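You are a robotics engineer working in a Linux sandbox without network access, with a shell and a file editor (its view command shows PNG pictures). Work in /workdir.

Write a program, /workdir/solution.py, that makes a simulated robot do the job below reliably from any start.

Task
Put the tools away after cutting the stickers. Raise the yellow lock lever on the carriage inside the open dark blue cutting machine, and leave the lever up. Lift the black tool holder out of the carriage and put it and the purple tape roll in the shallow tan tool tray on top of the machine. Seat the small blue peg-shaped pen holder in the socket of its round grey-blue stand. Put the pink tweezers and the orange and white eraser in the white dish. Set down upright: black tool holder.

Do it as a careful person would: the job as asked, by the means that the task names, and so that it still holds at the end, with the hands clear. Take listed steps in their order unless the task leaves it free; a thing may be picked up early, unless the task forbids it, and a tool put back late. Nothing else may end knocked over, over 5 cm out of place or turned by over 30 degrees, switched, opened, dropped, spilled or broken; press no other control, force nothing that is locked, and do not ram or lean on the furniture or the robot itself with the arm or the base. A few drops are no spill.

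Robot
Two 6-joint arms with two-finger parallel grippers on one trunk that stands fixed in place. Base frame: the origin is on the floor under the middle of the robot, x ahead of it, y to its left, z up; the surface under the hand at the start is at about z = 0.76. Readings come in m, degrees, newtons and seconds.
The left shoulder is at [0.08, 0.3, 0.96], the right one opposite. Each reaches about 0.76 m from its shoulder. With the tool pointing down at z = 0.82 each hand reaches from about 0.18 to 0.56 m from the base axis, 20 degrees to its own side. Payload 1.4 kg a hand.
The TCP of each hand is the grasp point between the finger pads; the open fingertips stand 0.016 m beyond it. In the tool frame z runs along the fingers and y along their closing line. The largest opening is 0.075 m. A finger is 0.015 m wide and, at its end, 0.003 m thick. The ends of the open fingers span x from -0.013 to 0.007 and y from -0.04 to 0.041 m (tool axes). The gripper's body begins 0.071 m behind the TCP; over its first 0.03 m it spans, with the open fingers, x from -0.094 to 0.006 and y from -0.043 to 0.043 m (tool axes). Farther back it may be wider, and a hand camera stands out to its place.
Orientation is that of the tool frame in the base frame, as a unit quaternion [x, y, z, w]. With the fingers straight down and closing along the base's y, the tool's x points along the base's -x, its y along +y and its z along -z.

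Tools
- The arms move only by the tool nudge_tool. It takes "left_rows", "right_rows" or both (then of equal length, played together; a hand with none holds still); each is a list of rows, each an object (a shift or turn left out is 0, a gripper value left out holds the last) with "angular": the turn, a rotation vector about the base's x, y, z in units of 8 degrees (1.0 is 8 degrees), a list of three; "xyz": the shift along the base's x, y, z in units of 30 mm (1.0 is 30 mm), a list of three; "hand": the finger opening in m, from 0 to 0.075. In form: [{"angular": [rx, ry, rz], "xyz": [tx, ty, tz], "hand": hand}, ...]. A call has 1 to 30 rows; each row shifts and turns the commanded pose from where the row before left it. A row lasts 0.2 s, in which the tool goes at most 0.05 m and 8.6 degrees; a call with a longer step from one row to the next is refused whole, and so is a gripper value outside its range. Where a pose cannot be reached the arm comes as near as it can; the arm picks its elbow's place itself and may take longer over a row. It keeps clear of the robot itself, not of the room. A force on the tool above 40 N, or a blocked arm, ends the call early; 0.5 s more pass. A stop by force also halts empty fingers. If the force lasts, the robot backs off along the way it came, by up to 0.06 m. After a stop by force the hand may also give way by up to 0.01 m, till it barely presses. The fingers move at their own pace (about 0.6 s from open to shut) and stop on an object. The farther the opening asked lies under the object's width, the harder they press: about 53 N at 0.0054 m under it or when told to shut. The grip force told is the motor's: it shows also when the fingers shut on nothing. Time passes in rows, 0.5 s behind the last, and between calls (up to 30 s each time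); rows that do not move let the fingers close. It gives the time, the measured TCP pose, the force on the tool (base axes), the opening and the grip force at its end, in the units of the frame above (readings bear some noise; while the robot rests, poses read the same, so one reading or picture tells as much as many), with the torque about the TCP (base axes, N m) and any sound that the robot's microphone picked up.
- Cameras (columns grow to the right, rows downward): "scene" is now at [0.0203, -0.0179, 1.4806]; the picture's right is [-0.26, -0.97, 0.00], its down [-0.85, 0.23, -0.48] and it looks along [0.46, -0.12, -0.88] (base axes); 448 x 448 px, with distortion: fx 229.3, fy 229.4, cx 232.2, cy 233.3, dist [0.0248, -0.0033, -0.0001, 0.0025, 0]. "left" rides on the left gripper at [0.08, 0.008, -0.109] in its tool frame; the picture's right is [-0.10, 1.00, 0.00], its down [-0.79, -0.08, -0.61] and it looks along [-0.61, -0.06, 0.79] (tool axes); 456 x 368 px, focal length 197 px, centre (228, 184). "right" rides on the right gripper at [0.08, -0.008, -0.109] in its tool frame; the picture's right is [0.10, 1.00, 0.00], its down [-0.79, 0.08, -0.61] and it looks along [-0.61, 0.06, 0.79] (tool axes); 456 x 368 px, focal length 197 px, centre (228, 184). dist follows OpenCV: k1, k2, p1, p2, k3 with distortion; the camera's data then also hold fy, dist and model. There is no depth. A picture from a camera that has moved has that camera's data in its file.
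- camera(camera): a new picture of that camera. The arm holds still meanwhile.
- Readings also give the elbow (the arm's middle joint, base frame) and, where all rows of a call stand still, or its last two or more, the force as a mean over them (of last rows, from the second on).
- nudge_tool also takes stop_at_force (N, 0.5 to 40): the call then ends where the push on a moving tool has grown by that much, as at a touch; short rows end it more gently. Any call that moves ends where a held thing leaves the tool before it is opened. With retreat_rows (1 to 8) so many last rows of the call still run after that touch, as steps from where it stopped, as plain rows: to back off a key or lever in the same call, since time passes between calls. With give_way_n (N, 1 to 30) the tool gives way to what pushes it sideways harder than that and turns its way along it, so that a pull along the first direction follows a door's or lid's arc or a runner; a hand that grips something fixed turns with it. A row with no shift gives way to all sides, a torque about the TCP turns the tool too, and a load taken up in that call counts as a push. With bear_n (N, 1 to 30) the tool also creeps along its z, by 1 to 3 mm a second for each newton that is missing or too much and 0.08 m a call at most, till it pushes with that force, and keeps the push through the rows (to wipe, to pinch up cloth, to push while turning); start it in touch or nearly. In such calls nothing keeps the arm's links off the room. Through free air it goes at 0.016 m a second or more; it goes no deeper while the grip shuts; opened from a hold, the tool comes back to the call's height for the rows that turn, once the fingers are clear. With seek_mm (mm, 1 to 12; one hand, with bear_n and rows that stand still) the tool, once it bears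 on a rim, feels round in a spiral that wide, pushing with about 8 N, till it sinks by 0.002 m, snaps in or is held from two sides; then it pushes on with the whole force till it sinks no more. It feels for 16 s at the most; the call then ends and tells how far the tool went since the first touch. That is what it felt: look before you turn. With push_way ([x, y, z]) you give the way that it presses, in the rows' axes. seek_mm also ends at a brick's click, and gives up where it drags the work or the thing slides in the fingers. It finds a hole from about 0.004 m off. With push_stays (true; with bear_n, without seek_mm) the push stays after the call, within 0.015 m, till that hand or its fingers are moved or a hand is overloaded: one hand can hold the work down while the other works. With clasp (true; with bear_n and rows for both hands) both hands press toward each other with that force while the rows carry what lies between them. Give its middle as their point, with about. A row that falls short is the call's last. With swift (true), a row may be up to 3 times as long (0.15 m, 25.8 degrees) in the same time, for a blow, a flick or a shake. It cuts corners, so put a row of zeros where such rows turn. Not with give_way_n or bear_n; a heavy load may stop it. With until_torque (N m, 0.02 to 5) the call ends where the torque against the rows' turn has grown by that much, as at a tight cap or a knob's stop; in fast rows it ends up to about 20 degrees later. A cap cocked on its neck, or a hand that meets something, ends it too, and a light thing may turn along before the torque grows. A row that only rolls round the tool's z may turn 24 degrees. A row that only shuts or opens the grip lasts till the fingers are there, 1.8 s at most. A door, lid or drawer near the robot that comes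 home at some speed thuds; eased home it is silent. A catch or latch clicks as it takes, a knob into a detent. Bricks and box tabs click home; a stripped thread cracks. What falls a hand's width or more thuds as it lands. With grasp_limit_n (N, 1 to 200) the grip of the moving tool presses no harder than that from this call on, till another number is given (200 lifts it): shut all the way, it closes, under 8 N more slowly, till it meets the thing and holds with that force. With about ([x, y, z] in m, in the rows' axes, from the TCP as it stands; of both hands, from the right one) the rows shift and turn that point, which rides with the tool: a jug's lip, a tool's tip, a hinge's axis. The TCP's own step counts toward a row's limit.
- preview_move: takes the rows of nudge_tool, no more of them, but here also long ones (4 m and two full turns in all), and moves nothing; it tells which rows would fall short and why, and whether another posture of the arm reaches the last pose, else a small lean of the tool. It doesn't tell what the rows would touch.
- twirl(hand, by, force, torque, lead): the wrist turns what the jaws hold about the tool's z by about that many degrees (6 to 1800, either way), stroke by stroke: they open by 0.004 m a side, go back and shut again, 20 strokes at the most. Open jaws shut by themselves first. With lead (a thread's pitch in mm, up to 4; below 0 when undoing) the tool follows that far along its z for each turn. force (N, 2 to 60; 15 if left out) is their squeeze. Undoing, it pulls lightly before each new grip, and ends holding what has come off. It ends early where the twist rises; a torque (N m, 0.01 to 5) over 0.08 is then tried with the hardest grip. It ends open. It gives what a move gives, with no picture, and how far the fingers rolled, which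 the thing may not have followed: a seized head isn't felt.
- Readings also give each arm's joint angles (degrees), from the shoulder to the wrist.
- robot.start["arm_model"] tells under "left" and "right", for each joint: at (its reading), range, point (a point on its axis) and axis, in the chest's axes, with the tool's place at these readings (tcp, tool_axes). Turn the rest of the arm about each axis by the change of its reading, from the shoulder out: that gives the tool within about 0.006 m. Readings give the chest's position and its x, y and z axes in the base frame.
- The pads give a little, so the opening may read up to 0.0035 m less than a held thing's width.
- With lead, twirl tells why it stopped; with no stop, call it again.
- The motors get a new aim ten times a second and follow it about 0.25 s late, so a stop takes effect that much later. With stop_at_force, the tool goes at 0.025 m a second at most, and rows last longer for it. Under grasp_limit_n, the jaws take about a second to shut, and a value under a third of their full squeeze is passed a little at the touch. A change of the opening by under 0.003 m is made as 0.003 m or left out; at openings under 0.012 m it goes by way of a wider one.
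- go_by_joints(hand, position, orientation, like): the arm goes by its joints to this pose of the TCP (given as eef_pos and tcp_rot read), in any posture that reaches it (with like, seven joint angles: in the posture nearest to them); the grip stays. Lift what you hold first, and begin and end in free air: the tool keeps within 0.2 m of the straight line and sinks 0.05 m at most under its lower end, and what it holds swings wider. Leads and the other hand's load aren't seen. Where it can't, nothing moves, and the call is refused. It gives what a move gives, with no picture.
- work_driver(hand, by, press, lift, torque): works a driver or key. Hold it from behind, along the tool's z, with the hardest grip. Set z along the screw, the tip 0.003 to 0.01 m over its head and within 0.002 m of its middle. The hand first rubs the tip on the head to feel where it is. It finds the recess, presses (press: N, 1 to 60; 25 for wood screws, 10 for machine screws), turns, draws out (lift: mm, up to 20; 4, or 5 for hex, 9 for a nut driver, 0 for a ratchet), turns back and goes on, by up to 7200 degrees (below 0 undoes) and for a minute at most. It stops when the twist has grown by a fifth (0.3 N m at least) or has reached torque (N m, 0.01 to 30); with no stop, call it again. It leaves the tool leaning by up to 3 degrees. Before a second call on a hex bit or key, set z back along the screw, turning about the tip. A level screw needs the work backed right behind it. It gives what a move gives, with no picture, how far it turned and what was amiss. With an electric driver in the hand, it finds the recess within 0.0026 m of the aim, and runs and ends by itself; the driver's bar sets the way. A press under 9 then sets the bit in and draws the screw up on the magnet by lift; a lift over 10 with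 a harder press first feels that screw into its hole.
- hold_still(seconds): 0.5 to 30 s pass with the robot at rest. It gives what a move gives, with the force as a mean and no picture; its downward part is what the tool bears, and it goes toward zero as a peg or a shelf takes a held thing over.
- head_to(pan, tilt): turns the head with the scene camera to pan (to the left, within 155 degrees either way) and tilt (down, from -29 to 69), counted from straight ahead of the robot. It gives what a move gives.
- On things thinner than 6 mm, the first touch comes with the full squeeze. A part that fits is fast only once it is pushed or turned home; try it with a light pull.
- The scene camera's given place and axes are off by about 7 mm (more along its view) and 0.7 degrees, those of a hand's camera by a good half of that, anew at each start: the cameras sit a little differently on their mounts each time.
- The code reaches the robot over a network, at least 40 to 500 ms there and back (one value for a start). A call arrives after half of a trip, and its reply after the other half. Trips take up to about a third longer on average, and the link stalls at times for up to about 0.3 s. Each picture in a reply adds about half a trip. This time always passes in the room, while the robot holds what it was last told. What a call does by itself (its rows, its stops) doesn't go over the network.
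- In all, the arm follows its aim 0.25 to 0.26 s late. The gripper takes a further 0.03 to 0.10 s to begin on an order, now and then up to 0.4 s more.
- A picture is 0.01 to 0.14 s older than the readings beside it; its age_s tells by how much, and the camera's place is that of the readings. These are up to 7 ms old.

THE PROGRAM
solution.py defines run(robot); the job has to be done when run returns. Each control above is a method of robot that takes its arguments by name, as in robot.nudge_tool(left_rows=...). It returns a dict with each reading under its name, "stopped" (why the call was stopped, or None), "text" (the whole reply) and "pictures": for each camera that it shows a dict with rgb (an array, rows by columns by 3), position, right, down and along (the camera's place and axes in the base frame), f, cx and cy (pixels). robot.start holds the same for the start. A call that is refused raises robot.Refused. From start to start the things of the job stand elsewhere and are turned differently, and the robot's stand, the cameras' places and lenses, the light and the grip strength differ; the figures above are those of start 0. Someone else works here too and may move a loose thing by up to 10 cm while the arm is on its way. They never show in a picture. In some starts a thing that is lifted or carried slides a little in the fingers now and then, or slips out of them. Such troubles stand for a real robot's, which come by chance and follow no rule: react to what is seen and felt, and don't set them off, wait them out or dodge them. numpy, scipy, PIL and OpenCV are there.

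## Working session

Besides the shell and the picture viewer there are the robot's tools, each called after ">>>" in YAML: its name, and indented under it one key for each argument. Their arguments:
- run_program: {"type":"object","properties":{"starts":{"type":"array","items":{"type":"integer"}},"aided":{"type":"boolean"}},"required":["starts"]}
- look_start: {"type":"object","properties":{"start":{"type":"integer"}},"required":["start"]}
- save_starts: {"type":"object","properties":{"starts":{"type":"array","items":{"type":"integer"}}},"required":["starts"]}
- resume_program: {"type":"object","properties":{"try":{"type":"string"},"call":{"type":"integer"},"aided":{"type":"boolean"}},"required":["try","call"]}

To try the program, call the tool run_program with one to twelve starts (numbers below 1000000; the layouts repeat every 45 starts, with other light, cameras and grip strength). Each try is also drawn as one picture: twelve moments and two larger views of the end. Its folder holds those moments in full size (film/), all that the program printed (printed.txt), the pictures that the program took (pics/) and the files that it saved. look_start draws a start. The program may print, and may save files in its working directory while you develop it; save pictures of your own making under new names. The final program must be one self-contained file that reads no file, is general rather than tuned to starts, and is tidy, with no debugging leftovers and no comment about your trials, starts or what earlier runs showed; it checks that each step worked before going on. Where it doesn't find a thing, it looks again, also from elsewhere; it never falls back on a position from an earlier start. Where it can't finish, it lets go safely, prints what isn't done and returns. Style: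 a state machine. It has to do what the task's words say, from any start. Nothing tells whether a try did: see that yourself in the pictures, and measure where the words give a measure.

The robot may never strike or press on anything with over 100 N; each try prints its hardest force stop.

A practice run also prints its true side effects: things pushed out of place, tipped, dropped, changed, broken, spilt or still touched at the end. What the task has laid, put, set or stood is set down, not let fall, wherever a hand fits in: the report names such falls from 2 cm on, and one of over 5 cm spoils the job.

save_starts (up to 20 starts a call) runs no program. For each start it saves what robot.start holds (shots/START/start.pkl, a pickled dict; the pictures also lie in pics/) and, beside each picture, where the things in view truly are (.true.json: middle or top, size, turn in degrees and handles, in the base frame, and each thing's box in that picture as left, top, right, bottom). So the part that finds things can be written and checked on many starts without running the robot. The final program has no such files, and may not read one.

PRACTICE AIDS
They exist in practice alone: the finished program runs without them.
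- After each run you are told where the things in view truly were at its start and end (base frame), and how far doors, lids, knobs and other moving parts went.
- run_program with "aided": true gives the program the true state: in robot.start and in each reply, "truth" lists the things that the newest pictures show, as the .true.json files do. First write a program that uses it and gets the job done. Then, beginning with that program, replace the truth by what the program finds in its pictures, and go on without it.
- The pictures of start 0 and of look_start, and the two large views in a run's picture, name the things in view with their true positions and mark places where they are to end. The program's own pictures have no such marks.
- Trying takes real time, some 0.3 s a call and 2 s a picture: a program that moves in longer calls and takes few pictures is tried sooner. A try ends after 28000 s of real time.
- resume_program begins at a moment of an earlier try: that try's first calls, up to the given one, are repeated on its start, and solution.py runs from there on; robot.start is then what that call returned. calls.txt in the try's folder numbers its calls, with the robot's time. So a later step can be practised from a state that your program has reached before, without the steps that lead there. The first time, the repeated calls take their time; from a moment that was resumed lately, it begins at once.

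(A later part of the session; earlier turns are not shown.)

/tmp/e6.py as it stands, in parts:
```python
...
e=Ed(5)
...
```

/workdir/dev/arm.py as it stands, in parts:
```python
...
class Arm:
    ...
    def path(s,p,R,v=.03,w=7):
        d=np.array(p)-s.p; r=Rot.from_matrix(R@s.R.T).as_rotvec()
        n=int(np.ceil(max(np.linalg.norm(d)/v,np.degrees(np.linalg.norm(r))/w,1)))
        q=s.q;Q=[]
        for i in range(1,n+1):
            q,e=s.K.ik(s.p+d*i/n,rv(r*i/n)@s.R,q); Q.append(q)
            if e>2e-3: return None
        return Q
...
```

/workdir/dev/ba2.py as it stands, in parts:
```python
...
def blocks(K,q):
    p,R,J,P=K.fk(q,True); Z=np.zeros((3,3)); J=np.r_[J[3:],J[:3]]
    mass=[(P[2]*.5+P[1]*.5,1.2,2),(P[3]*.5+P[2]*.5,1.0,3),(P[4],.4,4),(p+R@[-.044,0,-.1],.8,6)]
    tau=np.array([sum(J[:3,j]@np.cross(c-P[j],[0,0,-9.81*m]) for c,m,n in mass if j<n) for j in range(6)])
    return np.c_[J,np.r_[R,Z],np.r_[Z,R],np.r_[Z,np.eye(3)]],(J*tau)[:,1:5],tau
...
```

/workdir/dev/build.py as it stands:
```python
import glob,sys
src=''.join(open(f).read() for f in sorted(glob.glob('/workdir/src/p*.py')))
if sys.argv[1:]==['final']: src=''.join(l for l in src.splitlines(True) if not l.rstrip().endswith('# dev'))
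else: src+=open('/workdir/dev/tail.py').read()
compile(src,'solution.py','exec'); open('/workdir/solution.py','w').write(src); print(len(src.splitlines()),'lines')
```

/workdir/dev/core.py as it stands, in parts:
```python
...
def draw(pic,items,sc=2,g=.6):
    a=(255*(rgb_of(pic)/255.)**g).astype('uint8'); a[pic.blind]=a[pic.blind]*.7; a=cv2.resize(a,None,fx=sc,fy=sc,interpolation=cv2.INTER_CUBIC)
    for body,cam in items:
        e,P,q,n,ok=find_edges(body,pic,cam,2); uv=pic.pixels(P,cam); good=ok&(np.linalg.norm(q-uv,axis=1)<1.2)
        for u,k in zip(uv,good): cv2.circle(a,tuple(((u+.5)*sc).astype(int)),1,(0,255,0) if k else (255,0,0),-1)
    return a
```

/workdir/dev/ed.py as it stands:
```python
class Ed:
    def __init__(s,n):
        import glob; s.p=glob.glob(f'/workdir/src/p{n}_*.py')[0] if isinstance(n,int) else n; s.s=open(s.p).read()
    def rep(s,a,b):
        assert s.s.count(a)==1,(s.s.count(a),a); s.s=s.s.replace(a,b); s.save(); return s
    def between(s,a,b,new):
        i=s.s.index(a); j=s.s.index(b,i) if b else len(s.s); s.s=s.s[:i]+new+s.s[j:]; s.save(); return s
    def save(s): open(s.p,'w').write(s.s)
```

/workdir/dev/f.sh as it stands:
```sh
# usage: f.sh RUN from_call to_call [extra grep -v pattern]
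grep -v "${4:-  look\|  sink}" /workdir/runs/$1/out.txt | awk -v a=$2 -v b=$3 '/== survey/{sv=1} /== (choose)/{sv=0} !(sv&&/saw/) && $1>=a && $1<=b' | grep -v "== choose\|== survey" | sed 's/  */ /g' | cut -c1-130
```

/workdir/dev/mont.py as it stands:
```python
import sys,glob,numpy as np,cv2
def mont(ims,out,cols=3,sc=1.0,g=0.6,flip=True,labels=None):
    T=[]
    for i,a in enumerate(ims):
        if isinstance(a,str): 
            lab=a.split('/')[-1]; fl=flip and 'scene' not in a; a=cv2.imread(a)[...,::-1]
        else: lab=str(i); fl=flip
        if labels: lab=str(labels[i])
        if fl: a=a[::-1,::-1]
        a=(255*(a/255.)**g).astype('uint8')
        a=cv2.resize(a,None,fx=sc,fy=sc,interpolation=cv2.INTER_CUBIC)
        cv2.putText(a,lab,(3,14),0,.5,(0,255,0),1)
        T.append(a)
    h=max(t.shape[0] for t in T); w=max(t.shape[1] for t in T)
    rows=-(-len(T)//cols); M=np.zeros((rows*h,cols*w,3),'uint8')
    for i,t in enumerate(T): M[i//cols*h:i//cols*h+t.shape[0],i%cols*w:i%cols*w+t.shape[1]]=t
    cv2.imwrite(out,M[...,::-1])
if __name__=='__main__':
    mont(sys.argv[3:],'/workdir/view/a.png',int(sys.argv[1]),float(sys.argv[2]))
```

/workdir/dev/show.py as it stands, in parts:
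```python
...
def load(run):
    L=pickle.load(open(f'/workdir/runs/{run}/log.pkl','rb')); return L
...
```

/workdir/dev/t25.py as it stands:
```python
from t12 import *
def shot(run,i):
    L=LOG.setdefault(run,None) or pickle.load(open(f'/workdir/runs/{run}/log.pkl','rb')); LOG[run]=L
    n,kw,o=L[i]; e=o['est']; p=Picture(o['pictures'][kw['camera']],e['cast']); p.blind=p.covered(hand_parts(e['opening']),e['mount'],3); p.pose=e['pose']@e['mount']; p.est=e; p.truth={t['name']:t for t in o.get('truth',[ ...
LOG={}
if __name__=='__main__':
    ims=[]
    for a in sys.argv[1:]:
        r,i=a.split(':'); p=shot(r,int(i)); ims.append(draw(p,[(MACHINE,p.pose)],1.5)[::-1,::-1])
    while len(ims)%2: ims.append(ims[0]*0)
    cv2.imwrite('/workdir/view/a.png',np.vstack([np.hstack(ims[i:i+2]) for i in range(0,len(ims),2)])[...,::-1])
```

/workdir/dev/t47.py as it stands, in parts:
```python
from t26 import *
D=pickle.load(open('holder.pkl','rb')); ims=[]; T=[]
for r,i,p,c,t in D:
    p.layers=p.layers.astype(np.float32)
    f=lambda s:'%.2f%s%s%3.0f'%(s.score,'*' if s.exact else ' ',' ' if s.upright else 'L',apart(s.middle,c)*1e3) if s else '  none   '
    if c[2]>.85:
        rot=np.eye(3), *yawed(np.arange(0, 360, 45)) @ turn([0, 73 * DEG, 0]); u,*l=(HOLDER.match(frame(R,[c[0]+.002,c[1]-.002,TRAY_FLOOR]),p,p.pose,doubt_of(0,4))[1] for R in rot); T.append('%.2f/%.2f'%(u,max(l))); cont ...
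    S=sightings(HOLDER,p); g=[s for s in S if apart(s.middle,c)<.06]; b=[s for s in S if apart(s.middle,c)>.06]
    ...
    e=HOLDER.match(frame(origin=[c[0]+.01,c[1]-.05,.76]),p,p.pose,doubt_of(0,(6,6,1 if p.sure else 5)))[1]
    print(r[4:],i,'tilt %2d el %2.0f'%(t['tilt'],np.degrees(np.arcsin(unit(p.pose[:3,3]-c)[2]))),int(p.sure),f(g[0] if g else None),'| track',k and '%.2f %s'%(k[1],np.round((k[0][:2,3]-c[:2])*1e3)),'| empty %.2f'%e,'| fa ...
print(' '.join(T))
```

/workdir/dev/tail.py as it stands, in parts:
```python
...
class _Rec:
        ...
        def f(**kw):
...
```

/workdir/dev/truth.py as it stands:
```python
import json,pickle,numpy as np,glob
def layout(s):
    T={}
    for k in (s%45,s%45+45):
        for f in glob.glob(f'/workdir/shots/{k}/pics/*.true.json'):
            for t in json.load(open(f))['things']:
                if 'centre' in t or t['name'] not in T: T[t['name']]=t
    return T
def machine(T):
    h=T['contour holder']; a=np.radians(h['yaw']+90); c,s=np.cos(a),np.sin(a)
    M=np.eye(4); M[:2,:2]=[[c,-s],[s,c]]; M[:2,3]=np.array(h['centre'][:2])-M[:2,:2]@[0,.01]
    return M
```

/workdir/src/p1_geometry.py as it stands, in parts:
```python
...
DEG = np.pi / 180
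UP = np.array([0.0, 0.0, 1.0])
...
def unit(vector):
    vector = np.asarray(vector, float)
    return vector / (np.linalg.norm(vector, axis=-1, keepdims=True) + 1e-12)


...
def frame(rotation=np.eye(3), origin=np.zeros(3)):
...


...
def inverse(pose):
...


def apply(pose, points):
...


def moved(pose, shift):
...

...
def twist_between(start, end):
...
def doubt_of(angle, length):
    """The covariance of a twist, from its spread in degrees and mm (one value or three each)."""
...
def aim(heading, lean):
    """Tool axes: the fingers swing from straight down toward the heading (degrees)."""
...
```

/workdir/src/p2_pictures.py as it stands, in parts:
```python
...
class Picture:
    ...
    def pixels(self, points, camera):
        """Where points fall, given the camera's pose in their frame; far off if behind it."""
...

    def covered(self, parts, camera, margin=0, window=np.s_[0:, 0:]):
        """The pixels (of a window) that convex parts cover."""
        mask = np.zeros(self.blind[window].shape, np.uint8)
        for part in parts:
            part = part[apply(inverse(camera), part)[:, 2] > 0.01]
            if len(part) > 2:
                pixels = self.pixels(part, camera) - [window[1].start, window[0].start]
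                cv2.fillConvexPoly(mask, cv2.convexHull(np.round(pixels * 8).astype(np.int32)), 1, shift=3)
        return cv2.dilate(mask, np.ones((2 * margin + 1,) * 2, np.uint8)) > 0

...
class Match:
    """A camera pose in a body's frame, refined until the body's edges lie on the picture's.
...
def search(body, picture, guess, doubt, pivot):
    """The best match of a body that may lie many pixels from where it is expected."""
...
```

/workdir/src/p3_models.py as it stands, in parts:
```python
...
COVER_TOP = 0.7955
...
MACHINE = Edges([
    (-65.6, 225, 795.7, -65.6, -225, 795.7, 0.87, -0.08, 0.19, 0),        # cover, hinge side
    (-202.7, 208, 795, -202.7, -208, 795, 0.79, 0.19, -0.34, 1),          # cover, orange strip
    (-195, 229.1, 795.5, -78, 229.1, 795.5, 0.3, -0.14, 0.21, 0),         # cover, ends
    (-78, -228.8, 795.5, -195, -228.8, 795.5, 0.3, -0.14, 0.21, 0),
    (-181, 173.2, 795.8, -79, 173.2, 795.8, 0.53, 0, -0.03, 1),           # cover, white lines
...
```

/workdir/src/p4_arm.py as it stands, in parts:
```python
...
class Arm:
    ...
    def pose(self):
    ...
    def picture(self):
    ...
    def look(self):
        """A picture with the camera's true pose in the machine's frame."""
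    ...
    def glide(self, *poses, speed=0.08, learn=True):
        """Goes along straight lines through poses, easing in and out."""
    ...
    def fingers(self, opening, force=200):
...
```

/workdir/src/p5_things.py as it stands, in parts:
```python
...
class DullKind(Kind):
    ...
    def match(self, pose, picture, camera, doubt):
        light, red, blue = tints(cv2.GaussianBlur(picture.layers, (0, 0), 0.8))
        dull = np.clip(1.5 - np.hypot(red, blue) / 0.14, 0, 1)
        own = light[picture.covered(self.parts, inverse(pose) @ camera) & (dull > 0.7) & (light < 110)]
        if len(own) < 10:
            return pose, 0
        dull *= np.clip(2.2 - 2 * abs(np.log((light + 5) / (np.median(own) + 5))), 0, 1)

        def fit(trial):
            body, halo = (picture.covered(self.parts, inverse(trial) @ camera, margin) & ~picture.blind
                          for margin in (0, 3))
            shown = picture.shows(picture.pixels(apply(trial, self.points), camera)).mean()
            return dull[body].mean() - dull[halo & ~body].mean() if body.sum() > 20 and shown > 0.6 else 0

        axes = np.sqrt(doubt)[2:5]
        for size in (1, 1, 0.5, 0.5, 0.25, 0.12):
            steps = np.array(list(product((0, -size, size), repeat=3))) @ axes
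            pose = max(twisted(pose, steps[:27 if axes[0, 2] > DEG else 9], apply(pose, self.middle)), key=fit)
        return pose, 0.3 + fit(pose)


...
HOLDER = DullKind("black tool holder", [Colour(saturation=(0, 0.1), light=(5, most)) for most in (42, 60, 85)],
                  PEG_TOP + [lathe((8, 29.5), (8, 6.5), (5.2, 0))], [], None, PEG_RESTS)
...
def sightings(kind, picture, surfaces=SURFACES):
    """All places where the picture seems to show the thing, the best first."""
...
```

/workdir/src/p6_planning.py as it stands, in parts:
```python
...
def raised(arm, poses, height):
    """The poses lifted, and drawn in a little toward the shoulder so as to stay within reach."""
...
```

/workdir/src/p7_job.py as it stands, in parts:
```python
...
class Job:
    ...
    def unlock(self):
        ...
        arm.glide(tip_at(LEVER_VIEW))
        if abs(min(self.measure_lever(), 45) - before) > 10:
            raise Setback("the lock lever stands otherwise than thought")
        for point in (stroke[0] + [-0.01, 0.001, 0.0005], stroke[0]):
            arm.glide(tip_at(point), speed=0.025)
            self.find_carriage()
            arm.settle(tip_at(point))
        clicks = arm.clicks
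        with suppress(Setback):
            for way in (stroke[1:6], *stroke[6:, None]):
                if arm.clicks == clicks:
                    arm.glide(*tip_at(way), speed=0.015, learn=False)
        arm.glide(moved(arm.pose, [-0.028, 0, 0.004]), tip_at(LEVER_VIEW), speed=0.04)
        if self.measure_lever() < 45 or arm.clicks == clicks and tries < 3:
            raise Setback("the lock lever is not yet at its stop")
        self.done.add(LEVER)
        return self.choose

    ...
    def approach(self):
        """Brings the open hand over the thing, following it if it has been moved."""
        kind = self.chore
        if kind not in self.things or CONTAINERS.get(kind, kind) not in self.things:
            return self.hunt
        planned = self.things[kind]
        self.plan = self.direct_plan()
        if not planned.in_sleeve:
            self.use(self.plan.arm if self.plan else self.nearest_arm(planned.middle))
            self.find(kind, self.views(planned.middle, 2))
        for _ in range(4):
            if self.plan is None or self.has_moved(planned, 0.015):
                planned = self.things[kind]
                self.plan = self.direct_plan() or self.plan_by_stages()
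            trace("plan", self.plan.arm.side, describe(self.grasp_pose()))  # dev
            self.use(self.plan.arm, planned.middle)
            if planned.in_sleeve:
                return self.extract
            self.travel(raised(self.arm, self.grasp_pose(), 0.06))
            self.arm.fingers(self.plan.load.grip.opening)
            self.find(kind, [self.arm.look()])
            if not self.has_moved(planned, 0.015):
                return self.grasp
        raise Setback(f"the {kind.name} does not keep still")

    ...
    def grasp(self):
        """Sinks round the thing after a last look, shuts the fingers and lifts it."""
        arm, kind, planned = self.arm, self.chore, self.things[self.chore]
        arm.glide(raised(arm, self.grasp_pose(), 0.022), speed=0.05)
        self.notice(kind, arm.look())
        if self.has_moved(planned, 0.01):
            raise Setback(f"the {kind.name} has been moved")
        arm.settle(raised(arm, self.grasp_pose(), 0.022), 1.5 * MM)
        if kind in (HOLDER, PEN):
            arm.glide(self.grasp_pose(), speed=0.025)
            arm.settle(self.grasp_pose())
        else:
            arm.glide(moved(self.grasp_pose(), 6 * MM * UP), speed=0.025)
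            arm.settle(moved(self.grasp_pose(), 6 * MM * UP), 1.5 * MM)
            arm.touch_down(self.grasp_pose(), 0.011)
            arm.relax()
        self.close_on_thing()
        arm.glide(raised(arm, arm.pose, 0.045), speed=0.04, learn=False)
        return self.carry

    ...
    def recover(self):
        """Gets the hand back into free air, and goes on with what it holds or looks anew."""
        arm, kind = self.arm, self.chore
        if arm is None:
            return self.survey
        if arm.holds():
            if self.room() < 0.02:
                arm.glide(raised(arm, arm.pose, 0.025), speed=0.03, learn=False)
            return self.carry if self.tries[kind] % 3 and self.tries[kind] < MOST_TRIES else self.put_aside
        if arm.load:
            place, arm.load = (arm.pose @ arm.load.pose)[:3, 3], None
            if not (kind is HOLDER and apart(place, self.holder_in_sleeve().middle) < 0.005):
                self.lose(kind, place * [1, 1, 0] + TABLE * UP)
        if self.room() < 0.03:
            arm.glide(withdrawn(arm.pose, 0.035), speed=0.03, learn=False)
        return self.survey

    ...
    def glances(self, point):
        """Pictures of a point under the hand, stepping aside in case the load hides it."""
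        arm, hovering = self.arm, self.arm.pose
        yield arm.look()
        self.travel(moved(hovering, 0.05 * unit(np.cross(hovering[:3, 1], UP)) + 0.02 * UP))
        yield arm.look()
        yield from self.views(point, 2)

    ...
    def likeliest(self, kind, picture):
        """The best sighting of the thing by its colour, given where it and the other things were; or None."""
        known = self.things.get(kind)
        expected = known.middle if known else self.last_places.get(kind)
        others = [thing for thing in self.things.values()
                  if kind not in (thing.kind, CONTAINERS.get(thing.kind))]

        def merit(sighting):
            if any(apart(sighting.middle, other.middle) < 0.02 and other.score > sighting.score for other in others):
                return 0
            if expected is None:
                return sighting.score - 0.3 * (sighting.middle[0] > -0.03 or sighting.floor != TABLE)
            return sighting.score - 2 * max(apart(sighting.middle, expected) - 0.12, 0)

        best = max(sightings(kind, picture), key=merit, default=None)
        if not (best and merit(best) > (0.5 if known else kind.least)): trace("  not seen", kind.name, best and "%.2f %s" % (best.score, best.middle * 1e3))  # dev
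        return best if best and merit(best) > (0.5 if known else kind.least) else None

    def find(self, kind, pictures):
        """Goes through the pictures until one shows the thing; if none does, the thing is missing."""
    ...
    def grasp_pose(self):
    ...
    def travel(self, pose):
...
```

```bash
cd /workdir && python - <<'E'
import sys; sys.path.insert(0,'dev')
from ed import Ed
Ed(5).between('''        own = light[picture.covered''','''
        def fit(trial):''','''        own = light[picture.covered(self.parts, inverse(pose) @ camera)]
        if pose[2, 3] > COVER_TOP + 0.03:
            dull *= np.clip((130 - light) / 40, 0, 1)
        elif len(own):
            dull *= np.clip(4 * (light + 5) / (np.median(own) + 5) - 1.6, 0, 1)
''').rep('''        axes = np.sqrt(doubt)[2:5]
''','''        along = np.r_[0, 0, 0, unit((pose - camera)[:3, 3] * [1, 1, 0])]
        axes = np.sqrt(doubt)[2:5]
        axes -= picture.grazes(apply(pose, self.middle)) * np.outer(axes @ along, along)
''')
Ed(2).rep('''    def covered(self, parts''','''    def grazes(self, point):
        """Whether the point is seen from too low down to tell how far away it is."""
        return unit(self.pose[:3, 3] - point)[2] < np.sin(15 * DEG)

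    def covered(self, parts''')
Ed(7).rep('''        best = max(sightings(kind, picture), key=merit, default=None)
''','''        best = max((seen for seen in sightings(kind, picture) if not picture.grazes(seen.middle)),
                   key=merit, default=None)
''').rep('''            self.arm.fingers(self.plan.load.grip.opening)
            self.find(kind, [self.arm.look()])
''','''            self.find(kind, self.glances(planned.middle))
''').rep('''        arm.glide(raised(arm, self.grasp_pose(), 0.022), speed=0.05)
''','''        if np.linalg.norm(twist_between(arm.pose, raised(arm, self.grasp_pose(), 0.06))[3:]) > 0.02:
            self.travel(raised(arm, self.grasp_pose(), 0.06))
        arm.fingers(self.plan.load.grip.opening)
        arm.glide(raised(arm, self.grasp_pose(), 0.022), speed=0.05)
''').rep('''        self.travel(moved(hovering, 0.05 * unit(np.cross(hovering[:3, 1], UP)) + 0.02 * UP))
        yield arm.look()
''','''        if arm.load:
            self.travel(moved(hovering, 0.05 * unit((arm.shoulder - point) * [1, 1, 0]) + 0.02 * UP))
            yield arm.look()
''')
E
cd dev; OMP_NUM_THREADS=1 python t47.py; python - <<'E'
from core import *
P=frame(aim(0,50)); print(unit(np.cross(P[:3,1],UP)))
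E
```

```text
start12 145 tilt  0 el 45 1 0.83*   0 | track 0.93 [-0. -0.] | empty 0.31 | false 0.50 L427
start12 152 tilt  0 el 47 1 0.83*   0 | track 0.87 [-1.  0.] | empty 0.31 | false 0.43 L412
start12 155 tilt 77 el 37 1 0.88*L  1 | track None | empty 0.30 | false 0.67 L273
start12 158 tilt 77 el 63 1 0.90*L  3 | track None | empty 0.30 | false 0.63 L434
start12 160 tilt 77 el 59 1 0.81*L  6 | track None | empty 0.30 | false 0.73*L201
start12 108 tilt  0 el 44 1 0.86*   2 | track 0.93 [ 1. -0.] | empty 0.32 | false 0.51 L420
start12 111 tilt  0 el 10 0 0.78*  25 | track 0.76 [ 3. -4.] | empty 0.39 | false 0.70 L139
start12 119 tilt  0 el 43 1 0.92*   1 | track 1.01 [-0. -1.] | empty 0.30 | false   none   
start12 122 tilt  0 el 11 0   none    | track 0.70 [ 3. -4.] | empty 0.37 | false 0.77*L138
start12 130 tilt  0 el 43 1 0.94*   1 | track 1.04 [-0. -1.] | empty 0.30 | false   none   
start12 133 tilt  0 el 11 0 0.70   29 | track 0.68 [ 3. -4.] | empty 0.35 | false 0.76 L362
start12 136 tilt  0 el 10 0 0.37   12 | track 0.71 [ 3. -3.] | empty 0.31 | false 0.70 L144
start12 144 tilt  0 el 43 1 0.92*   1 | track 1.01 [-1. -0.] | empty 0.49 | false   none   
start12 147 tilt  0 el 12 0 0.76*  22 | track 0.67 [ 3. -4.] | empty 0.34 | false 0.75 L133
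start12 150 tilt  0 el 10 0   none    | track 0.69 [ 3. -3.] | empty 0.35 | false 0.73 L133
start12 159 tilt  0 el 43 1 0.92*   1 | track 0.99 [-0. -0.] | empty 0.30 | false   none   
start12 162 tilt  0 el 12 0 0.70*  11 | track 0.66 [ 3. -4.] | empty 0.35 | false 0.76 L136
start12 170 tilt  0 el 44 1 0.92*   1 | track 1.01 [-1. -0.] | empty 0.30 | false   none   
start12 173 tilt  0 el 12 0 0.76*  17 | track 0.69 [ 3. -4.] | empty 0.34 | false 0.47 L124
start12 176 tilt  0 el 11 0 0.30   13 | track 0.66 [ 3. -4.] | empty 0.29 | false 0.71 L131
start12 184 tilt  0 el 43 1 0.92*   1 | track 0.98 [-0. -0.] | empty 0.30 | false   none   
start12 187 tilt  0 el 12 0 0.65*  25 | track 0.69 [ 3. -4.] | empty 0.36 | false 0.76 L378
start12 233 tilt  0 el 31 1 0.97*   3 | track 1.12 [ 1. -1.] | empty 0.43 | false 0.81 L358
start12 235 tilt  0 el 26 1 1.00*   3 | track 1.11 [ 2. -3.] | empty 0.43 | false 0.62 L323
start12 257 tilt  0 el 43 1 0.96*   1 | track 1.02 [-1. -0.] | empty 0.30 | false 0.72 L297
0.81/0.71 0.89/0.45 0.84/0.80 0.83/0.74 0.80/0.78 0.97/0.73 0.99/0.77 0.82/0.78 0.83/0.72 0.95/0.82 0.95/0.75 0.83/0.71 0.92/0.80 0.91/0.87 0.90/0.81 0.82/0.75 0.75/0.72 0.87/0.74 0.78/0.72 0.84/0.72 0.88/0.75 0.78/0.78 0.92/0.73 0.89/0.74 0.85/0.74 0.87/0.82 1.00/0.78 1.02/0.89 0.90/0.77 0.95/0.77 0.95/0.79 0.89/0.82 1.02/0.95 1.06/0.72
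[1. 0. 0.]
```

```bash
cd /workdir && python - <<'E'
import sys; sys.path.insert(0,'dev')
from ed import Ed
Ed(5).between('''        along = np.r_[0, 0, 0''','''        for size in''','''        axes = np.sqrt(doubt)[2:5]
        if picture.grazes(apply(pose, self.middle)):
            along = unit((pose - camera)[:3, 3] * [1, 1, 0])
            axes[:, 3:] += np.outer(axes[:, 3:] @ along, 0.4 * UP - along)
''')
Ed(7).rep('''            self.travel(moved(hovering, 0.05 * unit((arm.shoulder - point) * [1, 1, 0]) + 0.02 * UP))
            yield arm.look()
''','''            with suppress(Setback):
                self.travel(moved(hovering, 0.05 * unit(np.cross(hovering[:3, 1], UP)) + 0.02 * UP))
                yield arm.look()
''')
E
cd dev; sed -i 's/(k\[0\]\[:2,3\]-c\[:2\])/(k[0][:3,3]-[*c[:2],.76])/' t47.py; OMP_NUM_THREADS=1 python t47.py | grep "el 1"
```

```text
start12 111 tilt  0 el 10 0 0.79*  25 | track 0.75 [ 3. -4. -3.] | empty 0.40 | false 0.74*L147
start12 122 tilt  0 el 11 0   none    | track 0.69 [ 3. -4. -5.] | empty 0.40 | false 0.77*L138
start12 133 tilt  0 el 11 0 0.77*  29 | track 0.74 [ 3. -4. -3.] | empty 0.40 | false 0.57*L137
start12 136 tilt  0 el 10 0 0.37   12 | track 0.72 [ 3. -2.  1.] | empty 0.40 | false 0.70 L144
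start12 147 tilt  0 el 12 0 0.80*  22 | track 0.72 [ 3. -4. -3.] | empty 0.40 | false 0.75 L133
start12 150 tilt  0 el 10 0   none    | track 0.69 [ 3. -3.  0.] | empty 0.40 | false 0.73 L133
start12 162 tilt  0 el 12 0 0.68*   5 | track 0.70 [ 3. -4. -3.] | empty 0.39 | false 0.76 L136
start12 173 tilt  0 el 12 0 0.79*  17 | track 0.76 [ 3. -4. -3.] | empty 0.39 | false 0.47 L124
start12 176 tilt  0 el 11 0 0.30   13 | track 0.67 [ 3. -3.  4.] | empty 0.40 | false 0.71 L131
start12 187 tilt  0 el 12 0 0.71*  25 | track 0.75 [ 3. -4. -4.] | empty 0.39 | false 0.76 L378
```

```bash
cd /workdir/dev && cat > t48.py <<'E'
from t26 import *
ims=[]
for i in (111,90):
    p=shot('020_start12',i); P=p.est['pose']; m=search(MACHINE,p,p.pose,doubt_of(.6,4),P[:3,3]); print(m.score,m.count,m.twist*([1/DEG]*3+[1e3]*3))
    a=draw(p,[(MACHINE,m.camera)],2); c=apply(p.B,p.truth['contour holder']['centre'])
    for part in HOLDER.parts:
        u=(p.pixels(part+c-[0,0,.025],m.camera)+.5)*2; cv2.polylines(a,[cv2.convexHull(u.astype(np.int32))],True,(255,255,0),1)
    ims.append(a[::-1,::-1][300:])
cv2.imwrite('/workdir/view/a.png',np.vstack(ims)[...,::-1])
E
OMP_NUM_THREADS=1 python t48.py
```

```text
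0.5335820895522388 143 [ 0.13 -0.32  0.35  1.21  1.52  1.33]
0.5173913043478261 119 [ 0.25 -0.56 -0.04  2.17  5.39  1.58]
```

View /workdir/view/a.png

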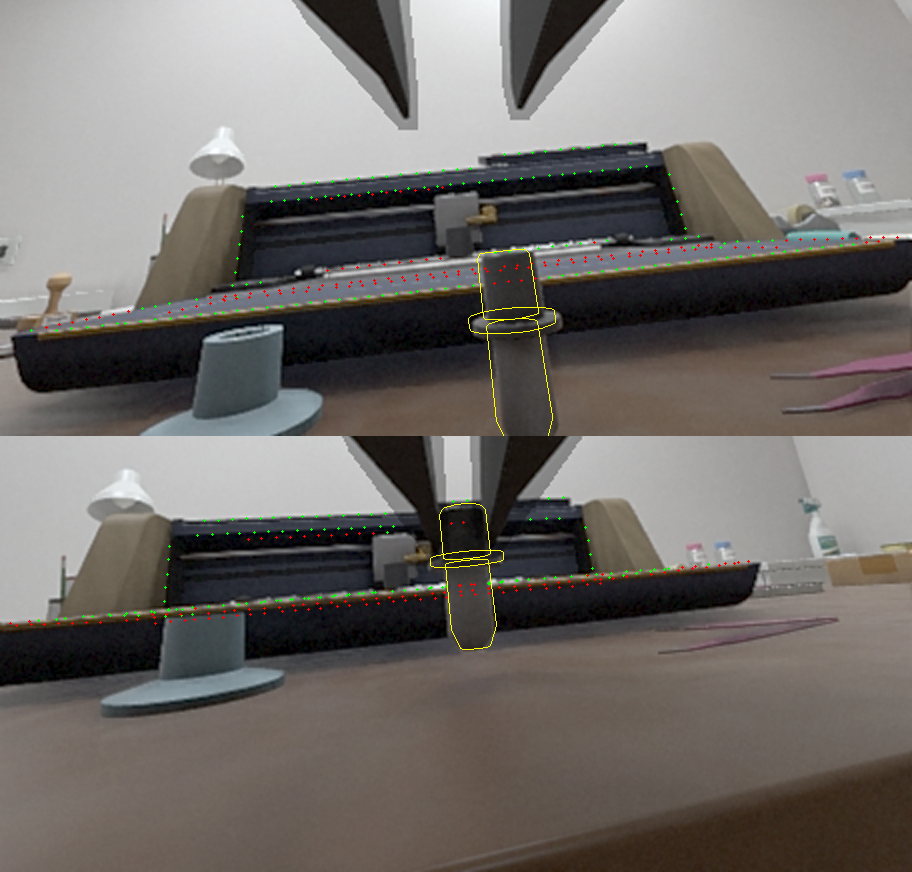

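```bash
cd /workdir && python - <<'E'
import sys; sys.path.insert(0,'dev')
from ed import Ed
Ed(3).rep('''    (-54, -266, 760, 0, -233, 834), (27, -222, 897, 116, -32, 904),
''','''    (-54, -266, 760, 0, -233, 834), (27, -222, 897, 116, -32, 904), (-201, -228, 772, -67, 228, 794.5),
    (-130, -228, 790, -128, 228, 800.5),                                  # hides edges seen too flat
''')
E
cd dev; cat > t49.py <<'E'
from t26 import *
import glob,os
OLD=copy(MACHINE); OLD.blocks=MACHINE.blocks[:-2]; n_=0; d_=[]
for r in sys.argv[1:]:
    L=LOG[r]=pickle.load(open(f'/workdir/runs/{r}/log.pkl','rb')); out=[]
    for i,(n,kw,o) in enumerate(L):
        if n!='camera' or 'est' not in o or 'sure' not in o['est']: continue
        p=shot(r,i); e=p.est
        if p.pose[2,3]>.86: continue
        if e['load']: p.blind|=p.covered([q for kk in K.values() if kk.name==e['load'][0] for q in kk.parts],inverse(e['load'][1])@e['mount'],4)
        a,b=(Match(B,p,p.pose,doubt_of(.4,3),e['pose'][:3,3]) for B in(OLD,MACHINE))
        if abs(a.score-b.score)>.04: out.append('%d:%.2f>%.2f(%d)%s'%(i,a.score,b.score,b.count,np.round((b.twist-a.twist)[3:]*1e3).astype(int)))
    print(r,' '.join(out)); LOG[r]=None
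E
OMP_NUM_THREADS=1 python t49.py 020_start12 020_start2 020_start23 018_start14 018_start17
```

```text
020_start12 88:0.58>0.79(113)[0 0 0] 90:0.52>0.84(89)[ 0 -1  0] 111:0.53>0.73(132)[0 0 0] 122:0.55>0.76(137)[0 0 0] 133:0.55>0.76(138)[0 0 0] 136:0.57>0.84(131)[0 0 0] 147:0.55>0.76(136)[0 0 0] 150:0.57>0.80(130)[0 0 0] 162:0.56>0.76(137)[0 0 0] 173:0.56>0.77(139)[0 0 0] 176:0.58>0.81(134)[0 0 0] 187:0.57>0.77(139)[0 0 0]
020_start2 188:0.47>0.57(48)[-1  0  0] 204:0.51>0.68(76)[0 1 0]
020_start23 
018_start14 
018_start17 73:0.50>0.58(28)[0 0 0]
```

```bash
cd /workdir && python dev/build.py && bash dev/f.sh 020_start2 130 400 "  sink\|  look\|travelled\|closing\|closed\|load err" | cut -c1-100 | head -90; tail -n 8 runs/020_start2/out.txt
```

```text
1961 lines
140 276 == check pen holder
143 284 saw stand 0.84* [-239 96 775] hd 0 err [ 0.1 -1. ]
143 284 doubtful []
147 296 == approach tweezers
150 309 saw tweezers 0.86* [-314 -192 763] hd -74 err [1.8 0.6]
150 309 plan right -74/44
153 314 saw tweezers 0.98* [-314 -196 763] hd -75 err [ 1.6 -3.9]
153 314 == grasp tweezers
155 316 saw tweezers 0.93* [-315 -194 763] hd -75 err [ 0.6 -1.8]
162 328 == carry tweezers
164 332 saw dish 0.81* [-181 -363 781] hd 0 err [-3.7 -4.9]
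164 332 == set_down tweezers
172 344 == check tweezers
175 350 saw dish 0.85 [-167 -369 780] hd 0 err [ 10.6 -10.9]
175 350 doubtful ['tweezers']
175 350 not seen tweezers None
177 352 saw dish 0.86 [-171 -368 780] hd 0 err [ 6.2 -10.7]
177 352 doubtful []
181 362 == approach eraser
183 368 saw eraser 0.90* [-327 -369 766] hd 16 err [ 1.6 -1.6]
183 368 plan right -9/57/r-12
186 374 saw eraser 0.98* [-331 -370 766] hd 17 err [-2.8 -2. ]
186 374 == grasp eraser
188 376 saw eraser 0.97* [-330 -369 766] hd 16 err [-0.9 -1.5]
199 392 SLIDE? tool xyz, tilt [1.7 1.5 7. 1.5] w 22.0
199 392 == carry eraser
201 396 saw dish 0.71 [-154 -381 780] hd 0 err [ 23.8 -23.1]
201 396 == put_aside eraser
217 430 == approach eraser
221 466 saw eraser 0.81* [-285 -3 767] hd 169 err [1. 0.9]
221 466 plan right -11/23
224 486 saw eraser 0.88* [-286 -4 766] hd -14 err [ 0.3 -0.1]
224 486 plan right -14/32
227 506 saw eraser 0.88* [-286 -4 766] hd -15 err [ 0.2 -0.1]
227 506 == grasp eraser
229 508 saw eraser 0.82* [-287 -5 766] hd -14 err [-0.7 -0.4]
236 520 == carry eraser
238 527 not seen dish None
238 527 stretch [10.5 9.8 2.7 1.8 2. 0. ]
239 530 SLIDE? tool xyz, tilt [ 3.2 1. -7.8 -0.8] w 21.3
240 530 not seen dish None
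241 535 SLIDE? tool xyz, tilt [ 1.1 3.1 -0.1 -0.3] w 21.3
242 535 saw dish 0.78 [-163 -372 780] hd 0 err [ 14.6 -14. ]
242 535 == put_aside eraser
243 539 SLIDE? tool xyz, tilt [ 2. -4. -1.6 0.7] w 21.3
257 564 == approach eraser
261 597 saw eraser 0.86* [-284 -3 767] hd 164 err [ 5.5 -0.9]
261 597 plan right -16/23
264 616 saw eraser 0.80* [-289 -2 766] hd -20 err [ 0.6 -0.1]
264 616 plan right -20/32
267 632 saw eraser 0.90* [-289 -2 766] hd -19 err [0.3 0.4]
267 632 == grasp eraser
269 634 saw eraser 0.88* [-290 -1 766] hd -19 err [-0.2 0.8]
279 650 == carry eraser
281 656 saw dish 0.55 [-124 -406 780] hd 0 err [ 53.2 -48.3]
281 656 == put_aside eraser
282 664 SLIDE? tool xyz, tilt [ 0.4 -2.9 -1.4 0.8] w 21.3
295 686 == approach eraser
299 720 saw eraser 0.72 [-283 -1 766] hd -13 err [3.5 0.1]
299 720 plan right -13/32
302 738 saw eraser 0.82* [-287 0 766] hd -20 err [0.2 0.5]
302 738 == grasp eraser
304 741 saw eraser 0.82* [-287 1 766] hd -19 err [0.2 2.1]
312 754 == carry eraser
314 761 saw dish 0.61 [-141 -397 780] hd 0 err [ 36.6 -39.7]
314 761 == put_aside eraser
327 790 == approach eraser
331 824 saw eraser 0.73 [-286 -2 766] hd -15 err [3.5 0.2]
331 824 plan right -15/32
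334 843 saw eraser 0.77* [-290 -2 766] hd -21 err [0.1 0.3]
334 843 == grasp eraser
336 846 saw eraser 0.86* [-332 -75 765] hd -19 err [1.9 0.8]
336 846 SETBACK the eraser has been moved
336 846 == recover eraser
341 859 == approach eraser
344 891 saw eraser 0.88* [-333 -76 766] hd -20 err [0.8 0.1]
344 891 plan right -20/32
347 907 saw eraser 0.90* [-333 -75 765] hd -19 err [0.3 1. ]
347 907 == grasp eraser
349 909 saw eraser 0.84* [-334 -74 766] hd -19 err [-0.2 1.4]
355 921 == carry eraser
357 928 not seen dish None
357 928 stretch [10.5 9.7 2.6 1.8 2. 0. ]
358 932 SLIDE? tool xyz, tilt [ 1.6 0.7 -8.5 0.6] w 21.3
359 932 not seen dish None
359 932 saw dish 0.86* [-171 -367 781] hd -0 err [ 5.9 -9.5]
360 935 SLIDE? tool xyz, tilt [ 1.6 4.2 0.1 -0.5] w 21.3
360 935 == set_down eraser
361 936 SLIDE? tool xyz, tilt [29.9 3.8 -4.3 -2.9] w 21.3
362 940 SLIDE? tool xyz, tilt [ 2.4 5. -7.3 0.3] w 21.3
373  963 cpu 251
373  963 last contour holder [ 69. 165. 911.] 0
373  963 last washi tape [ 71.  73. 893.] 0
373  963 last pen holder [-239.   95.  789.] 0
373  963 last craft tweezers [-196. -342.  792.] 92
373  963 last eraser [-172. -344.  782.] 86
373  963 last holder stand [-239.   97.  775.] 0
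373  963 last sorting dish [-177. -358.  781.] 0
```

```bash
cd /workdir && python - <<'E'
import pickle,numpy as np
np.set_printoptions(precision=1,suppress=True,linewidth=170)
L=pickle.load(open('runs/020_start2/log.pkl','rb'))
for i in range(355,370):
    n,kw,o=L[i]
    s=''
    if n=='nudge_tool':
        R=kw['right_rows']; s=str(len(R))+str(np.sum([r.get('xyz',[0,0,0]) for r in R],0)*30)+str(np.sum([r.get('angular',[0,0,0]) for r in R],0)*8)
    t=[t for t in o.get('truth',[]) if t['name']=='eraser']
    print(i,n[:5],o.get('t'),s,np.array(o['right_eef_pos'])*1e3 if 'right_eef_pos' in o else '',o.get('right_joint angles'),o.get('right_ft_force'),o.get('heard') or '', t and t[0].get('centre'))
E
```

```text
355 nudge 920.9 9[-5.5 -0.6 53.6][ 0.1 -1.1 -0. ] [ 490.6 -235.   825.1] [6.0, 26.6, 0.0, 112.4, 9.0, 79.5, -14.2] [-0.4, -0.1, -5.4]  [0.499, -0.234, 0.808]
356 nudge 927.7 30[284.2 -93.2  21.9][  8.8 -30.8 -20.3] [ 779.5 -326.3  863.2] [-4.0, 71.5, 0.0, 42.5, -0.4, 81.6, -0.8] [2.1, 0.5, 1.6]  [0.794, -0.323, 0.846]
357 camer None   None None  [0.794, -0.323, 0.846]
358 nudge 931.9 16[45.  10.4 25.5][  0.  -14.5  -2. ] [ 823.8 -320.2  886.5] [-2.7, 84.3, 0.0, 23.7, -8.8, 84.8, 1.1] [-9.0, 0.6, 1.0]  [0.834, -0.322, 0.872]
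359 camer None   None None  [0.834, -0.322, 0.872]
360 nudge 934.7 9[-37.5  -8.3 -25.1][-0.4 14.4  2.5] [ 784.9 -326.   847. ] [-3.9, 76.3, 0.0, 35.9, 2.3, 81.7, -0.9] [-12.3, 1.0, 0.0]  [0.799, -0.323, 0.829]
361 nudge 936.4 5[  9.5   4.  -31. ][-0.  -0.2  0.3] [ 807.8 -324.   865.5] [-3.7, 83.0, 0.0, 23.4, 1.3, 81.5, -0.9] [-11.6, 0.7, 3.6]  [0.81, -0.323, 0.823]
362 nudge 939.8 14[-1.2 -5.9 -4.4][-0.1  0.4 -0.7] [ 803.  -326.1  838.6] [-3.8, 85.0, 0.0, 23.5, 1.8, 81.6, -1.0] [0.6, -0.3, 1.5]  [0.811, -0.323, 0.823]
363 nudge 941.5 5[-0.1  0.   0.7][ 0.  0. -0.] [ 802.4 -326.2  839.9] [-3.8, 85.3, 0.0, 22.0, 3.4, 81.7, -0.9] [-5.8, 1.0, -0.1]  [0.808, -0.323, 0.824]
364 nudge 943.1 5[-2.   1.  -6.2][0.2 0.7 0.3] [ 802.2 -326.6  833. ] [-3.9, 86.2, 0.0, 21.9, 2.8, 81.4, -0.9] [8.9, 0.1, -0.6]  [0.81, -0.323, 0.823]
365 nudge 945.5 9[ 1.2  3.6 -5.2][-0.2 -0.4  0.1] [ 803.2 -324.4  836.6] [-3.7, 85.8, 0.0, 22.1, 2.5, 81.6, -0.9] [-9.1, 0.3, 2.6]  [0.809, -0.323, 0.821]
366 nudge 946.6 2[ 8.7 -2.1 25.9][-0.1 -3.6  0.1] [ 804.9 -325.7  839.5] [-3.8, 85.5, 0.0, 22.7, 1.2, 81.5, -0.9] [-2.8, 0.0, -0.3]  [0.812, -0.324, 0.823]
367 nudge 947.8 2[0 0 0][0 0 0] [ 803.8 -325.1  837.6] [-3.8, 85.6, 0.0, 22.7, 1.7, 81.5, -0.9] [-4.7, -0.3, 0.7]  [0.814, -0.308, 0.782]
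368 nudge 949.6 6[-8.9 -2.2 28. ][-0.  -1.5 -0. ] [ 794.9 -326.2  858.4] [-3.9, 76.3, 0.0, 37.1, -3.7, 81.5, -0.9] [12.3, 0.1, -2.0]  [0.814, -0.308, 0.782]
369 nudge 951.3 5[-15.   -2.1  28.8][-0.1 -0.3  0. ] [ 777.6 -327.8  879.3] [-4.2, 67.4, 0.0, 49.9, -7.2, 81.3, -0.9] [11.3, -0.1, -1.5]  [0.814, -0.308, 0.782]
```

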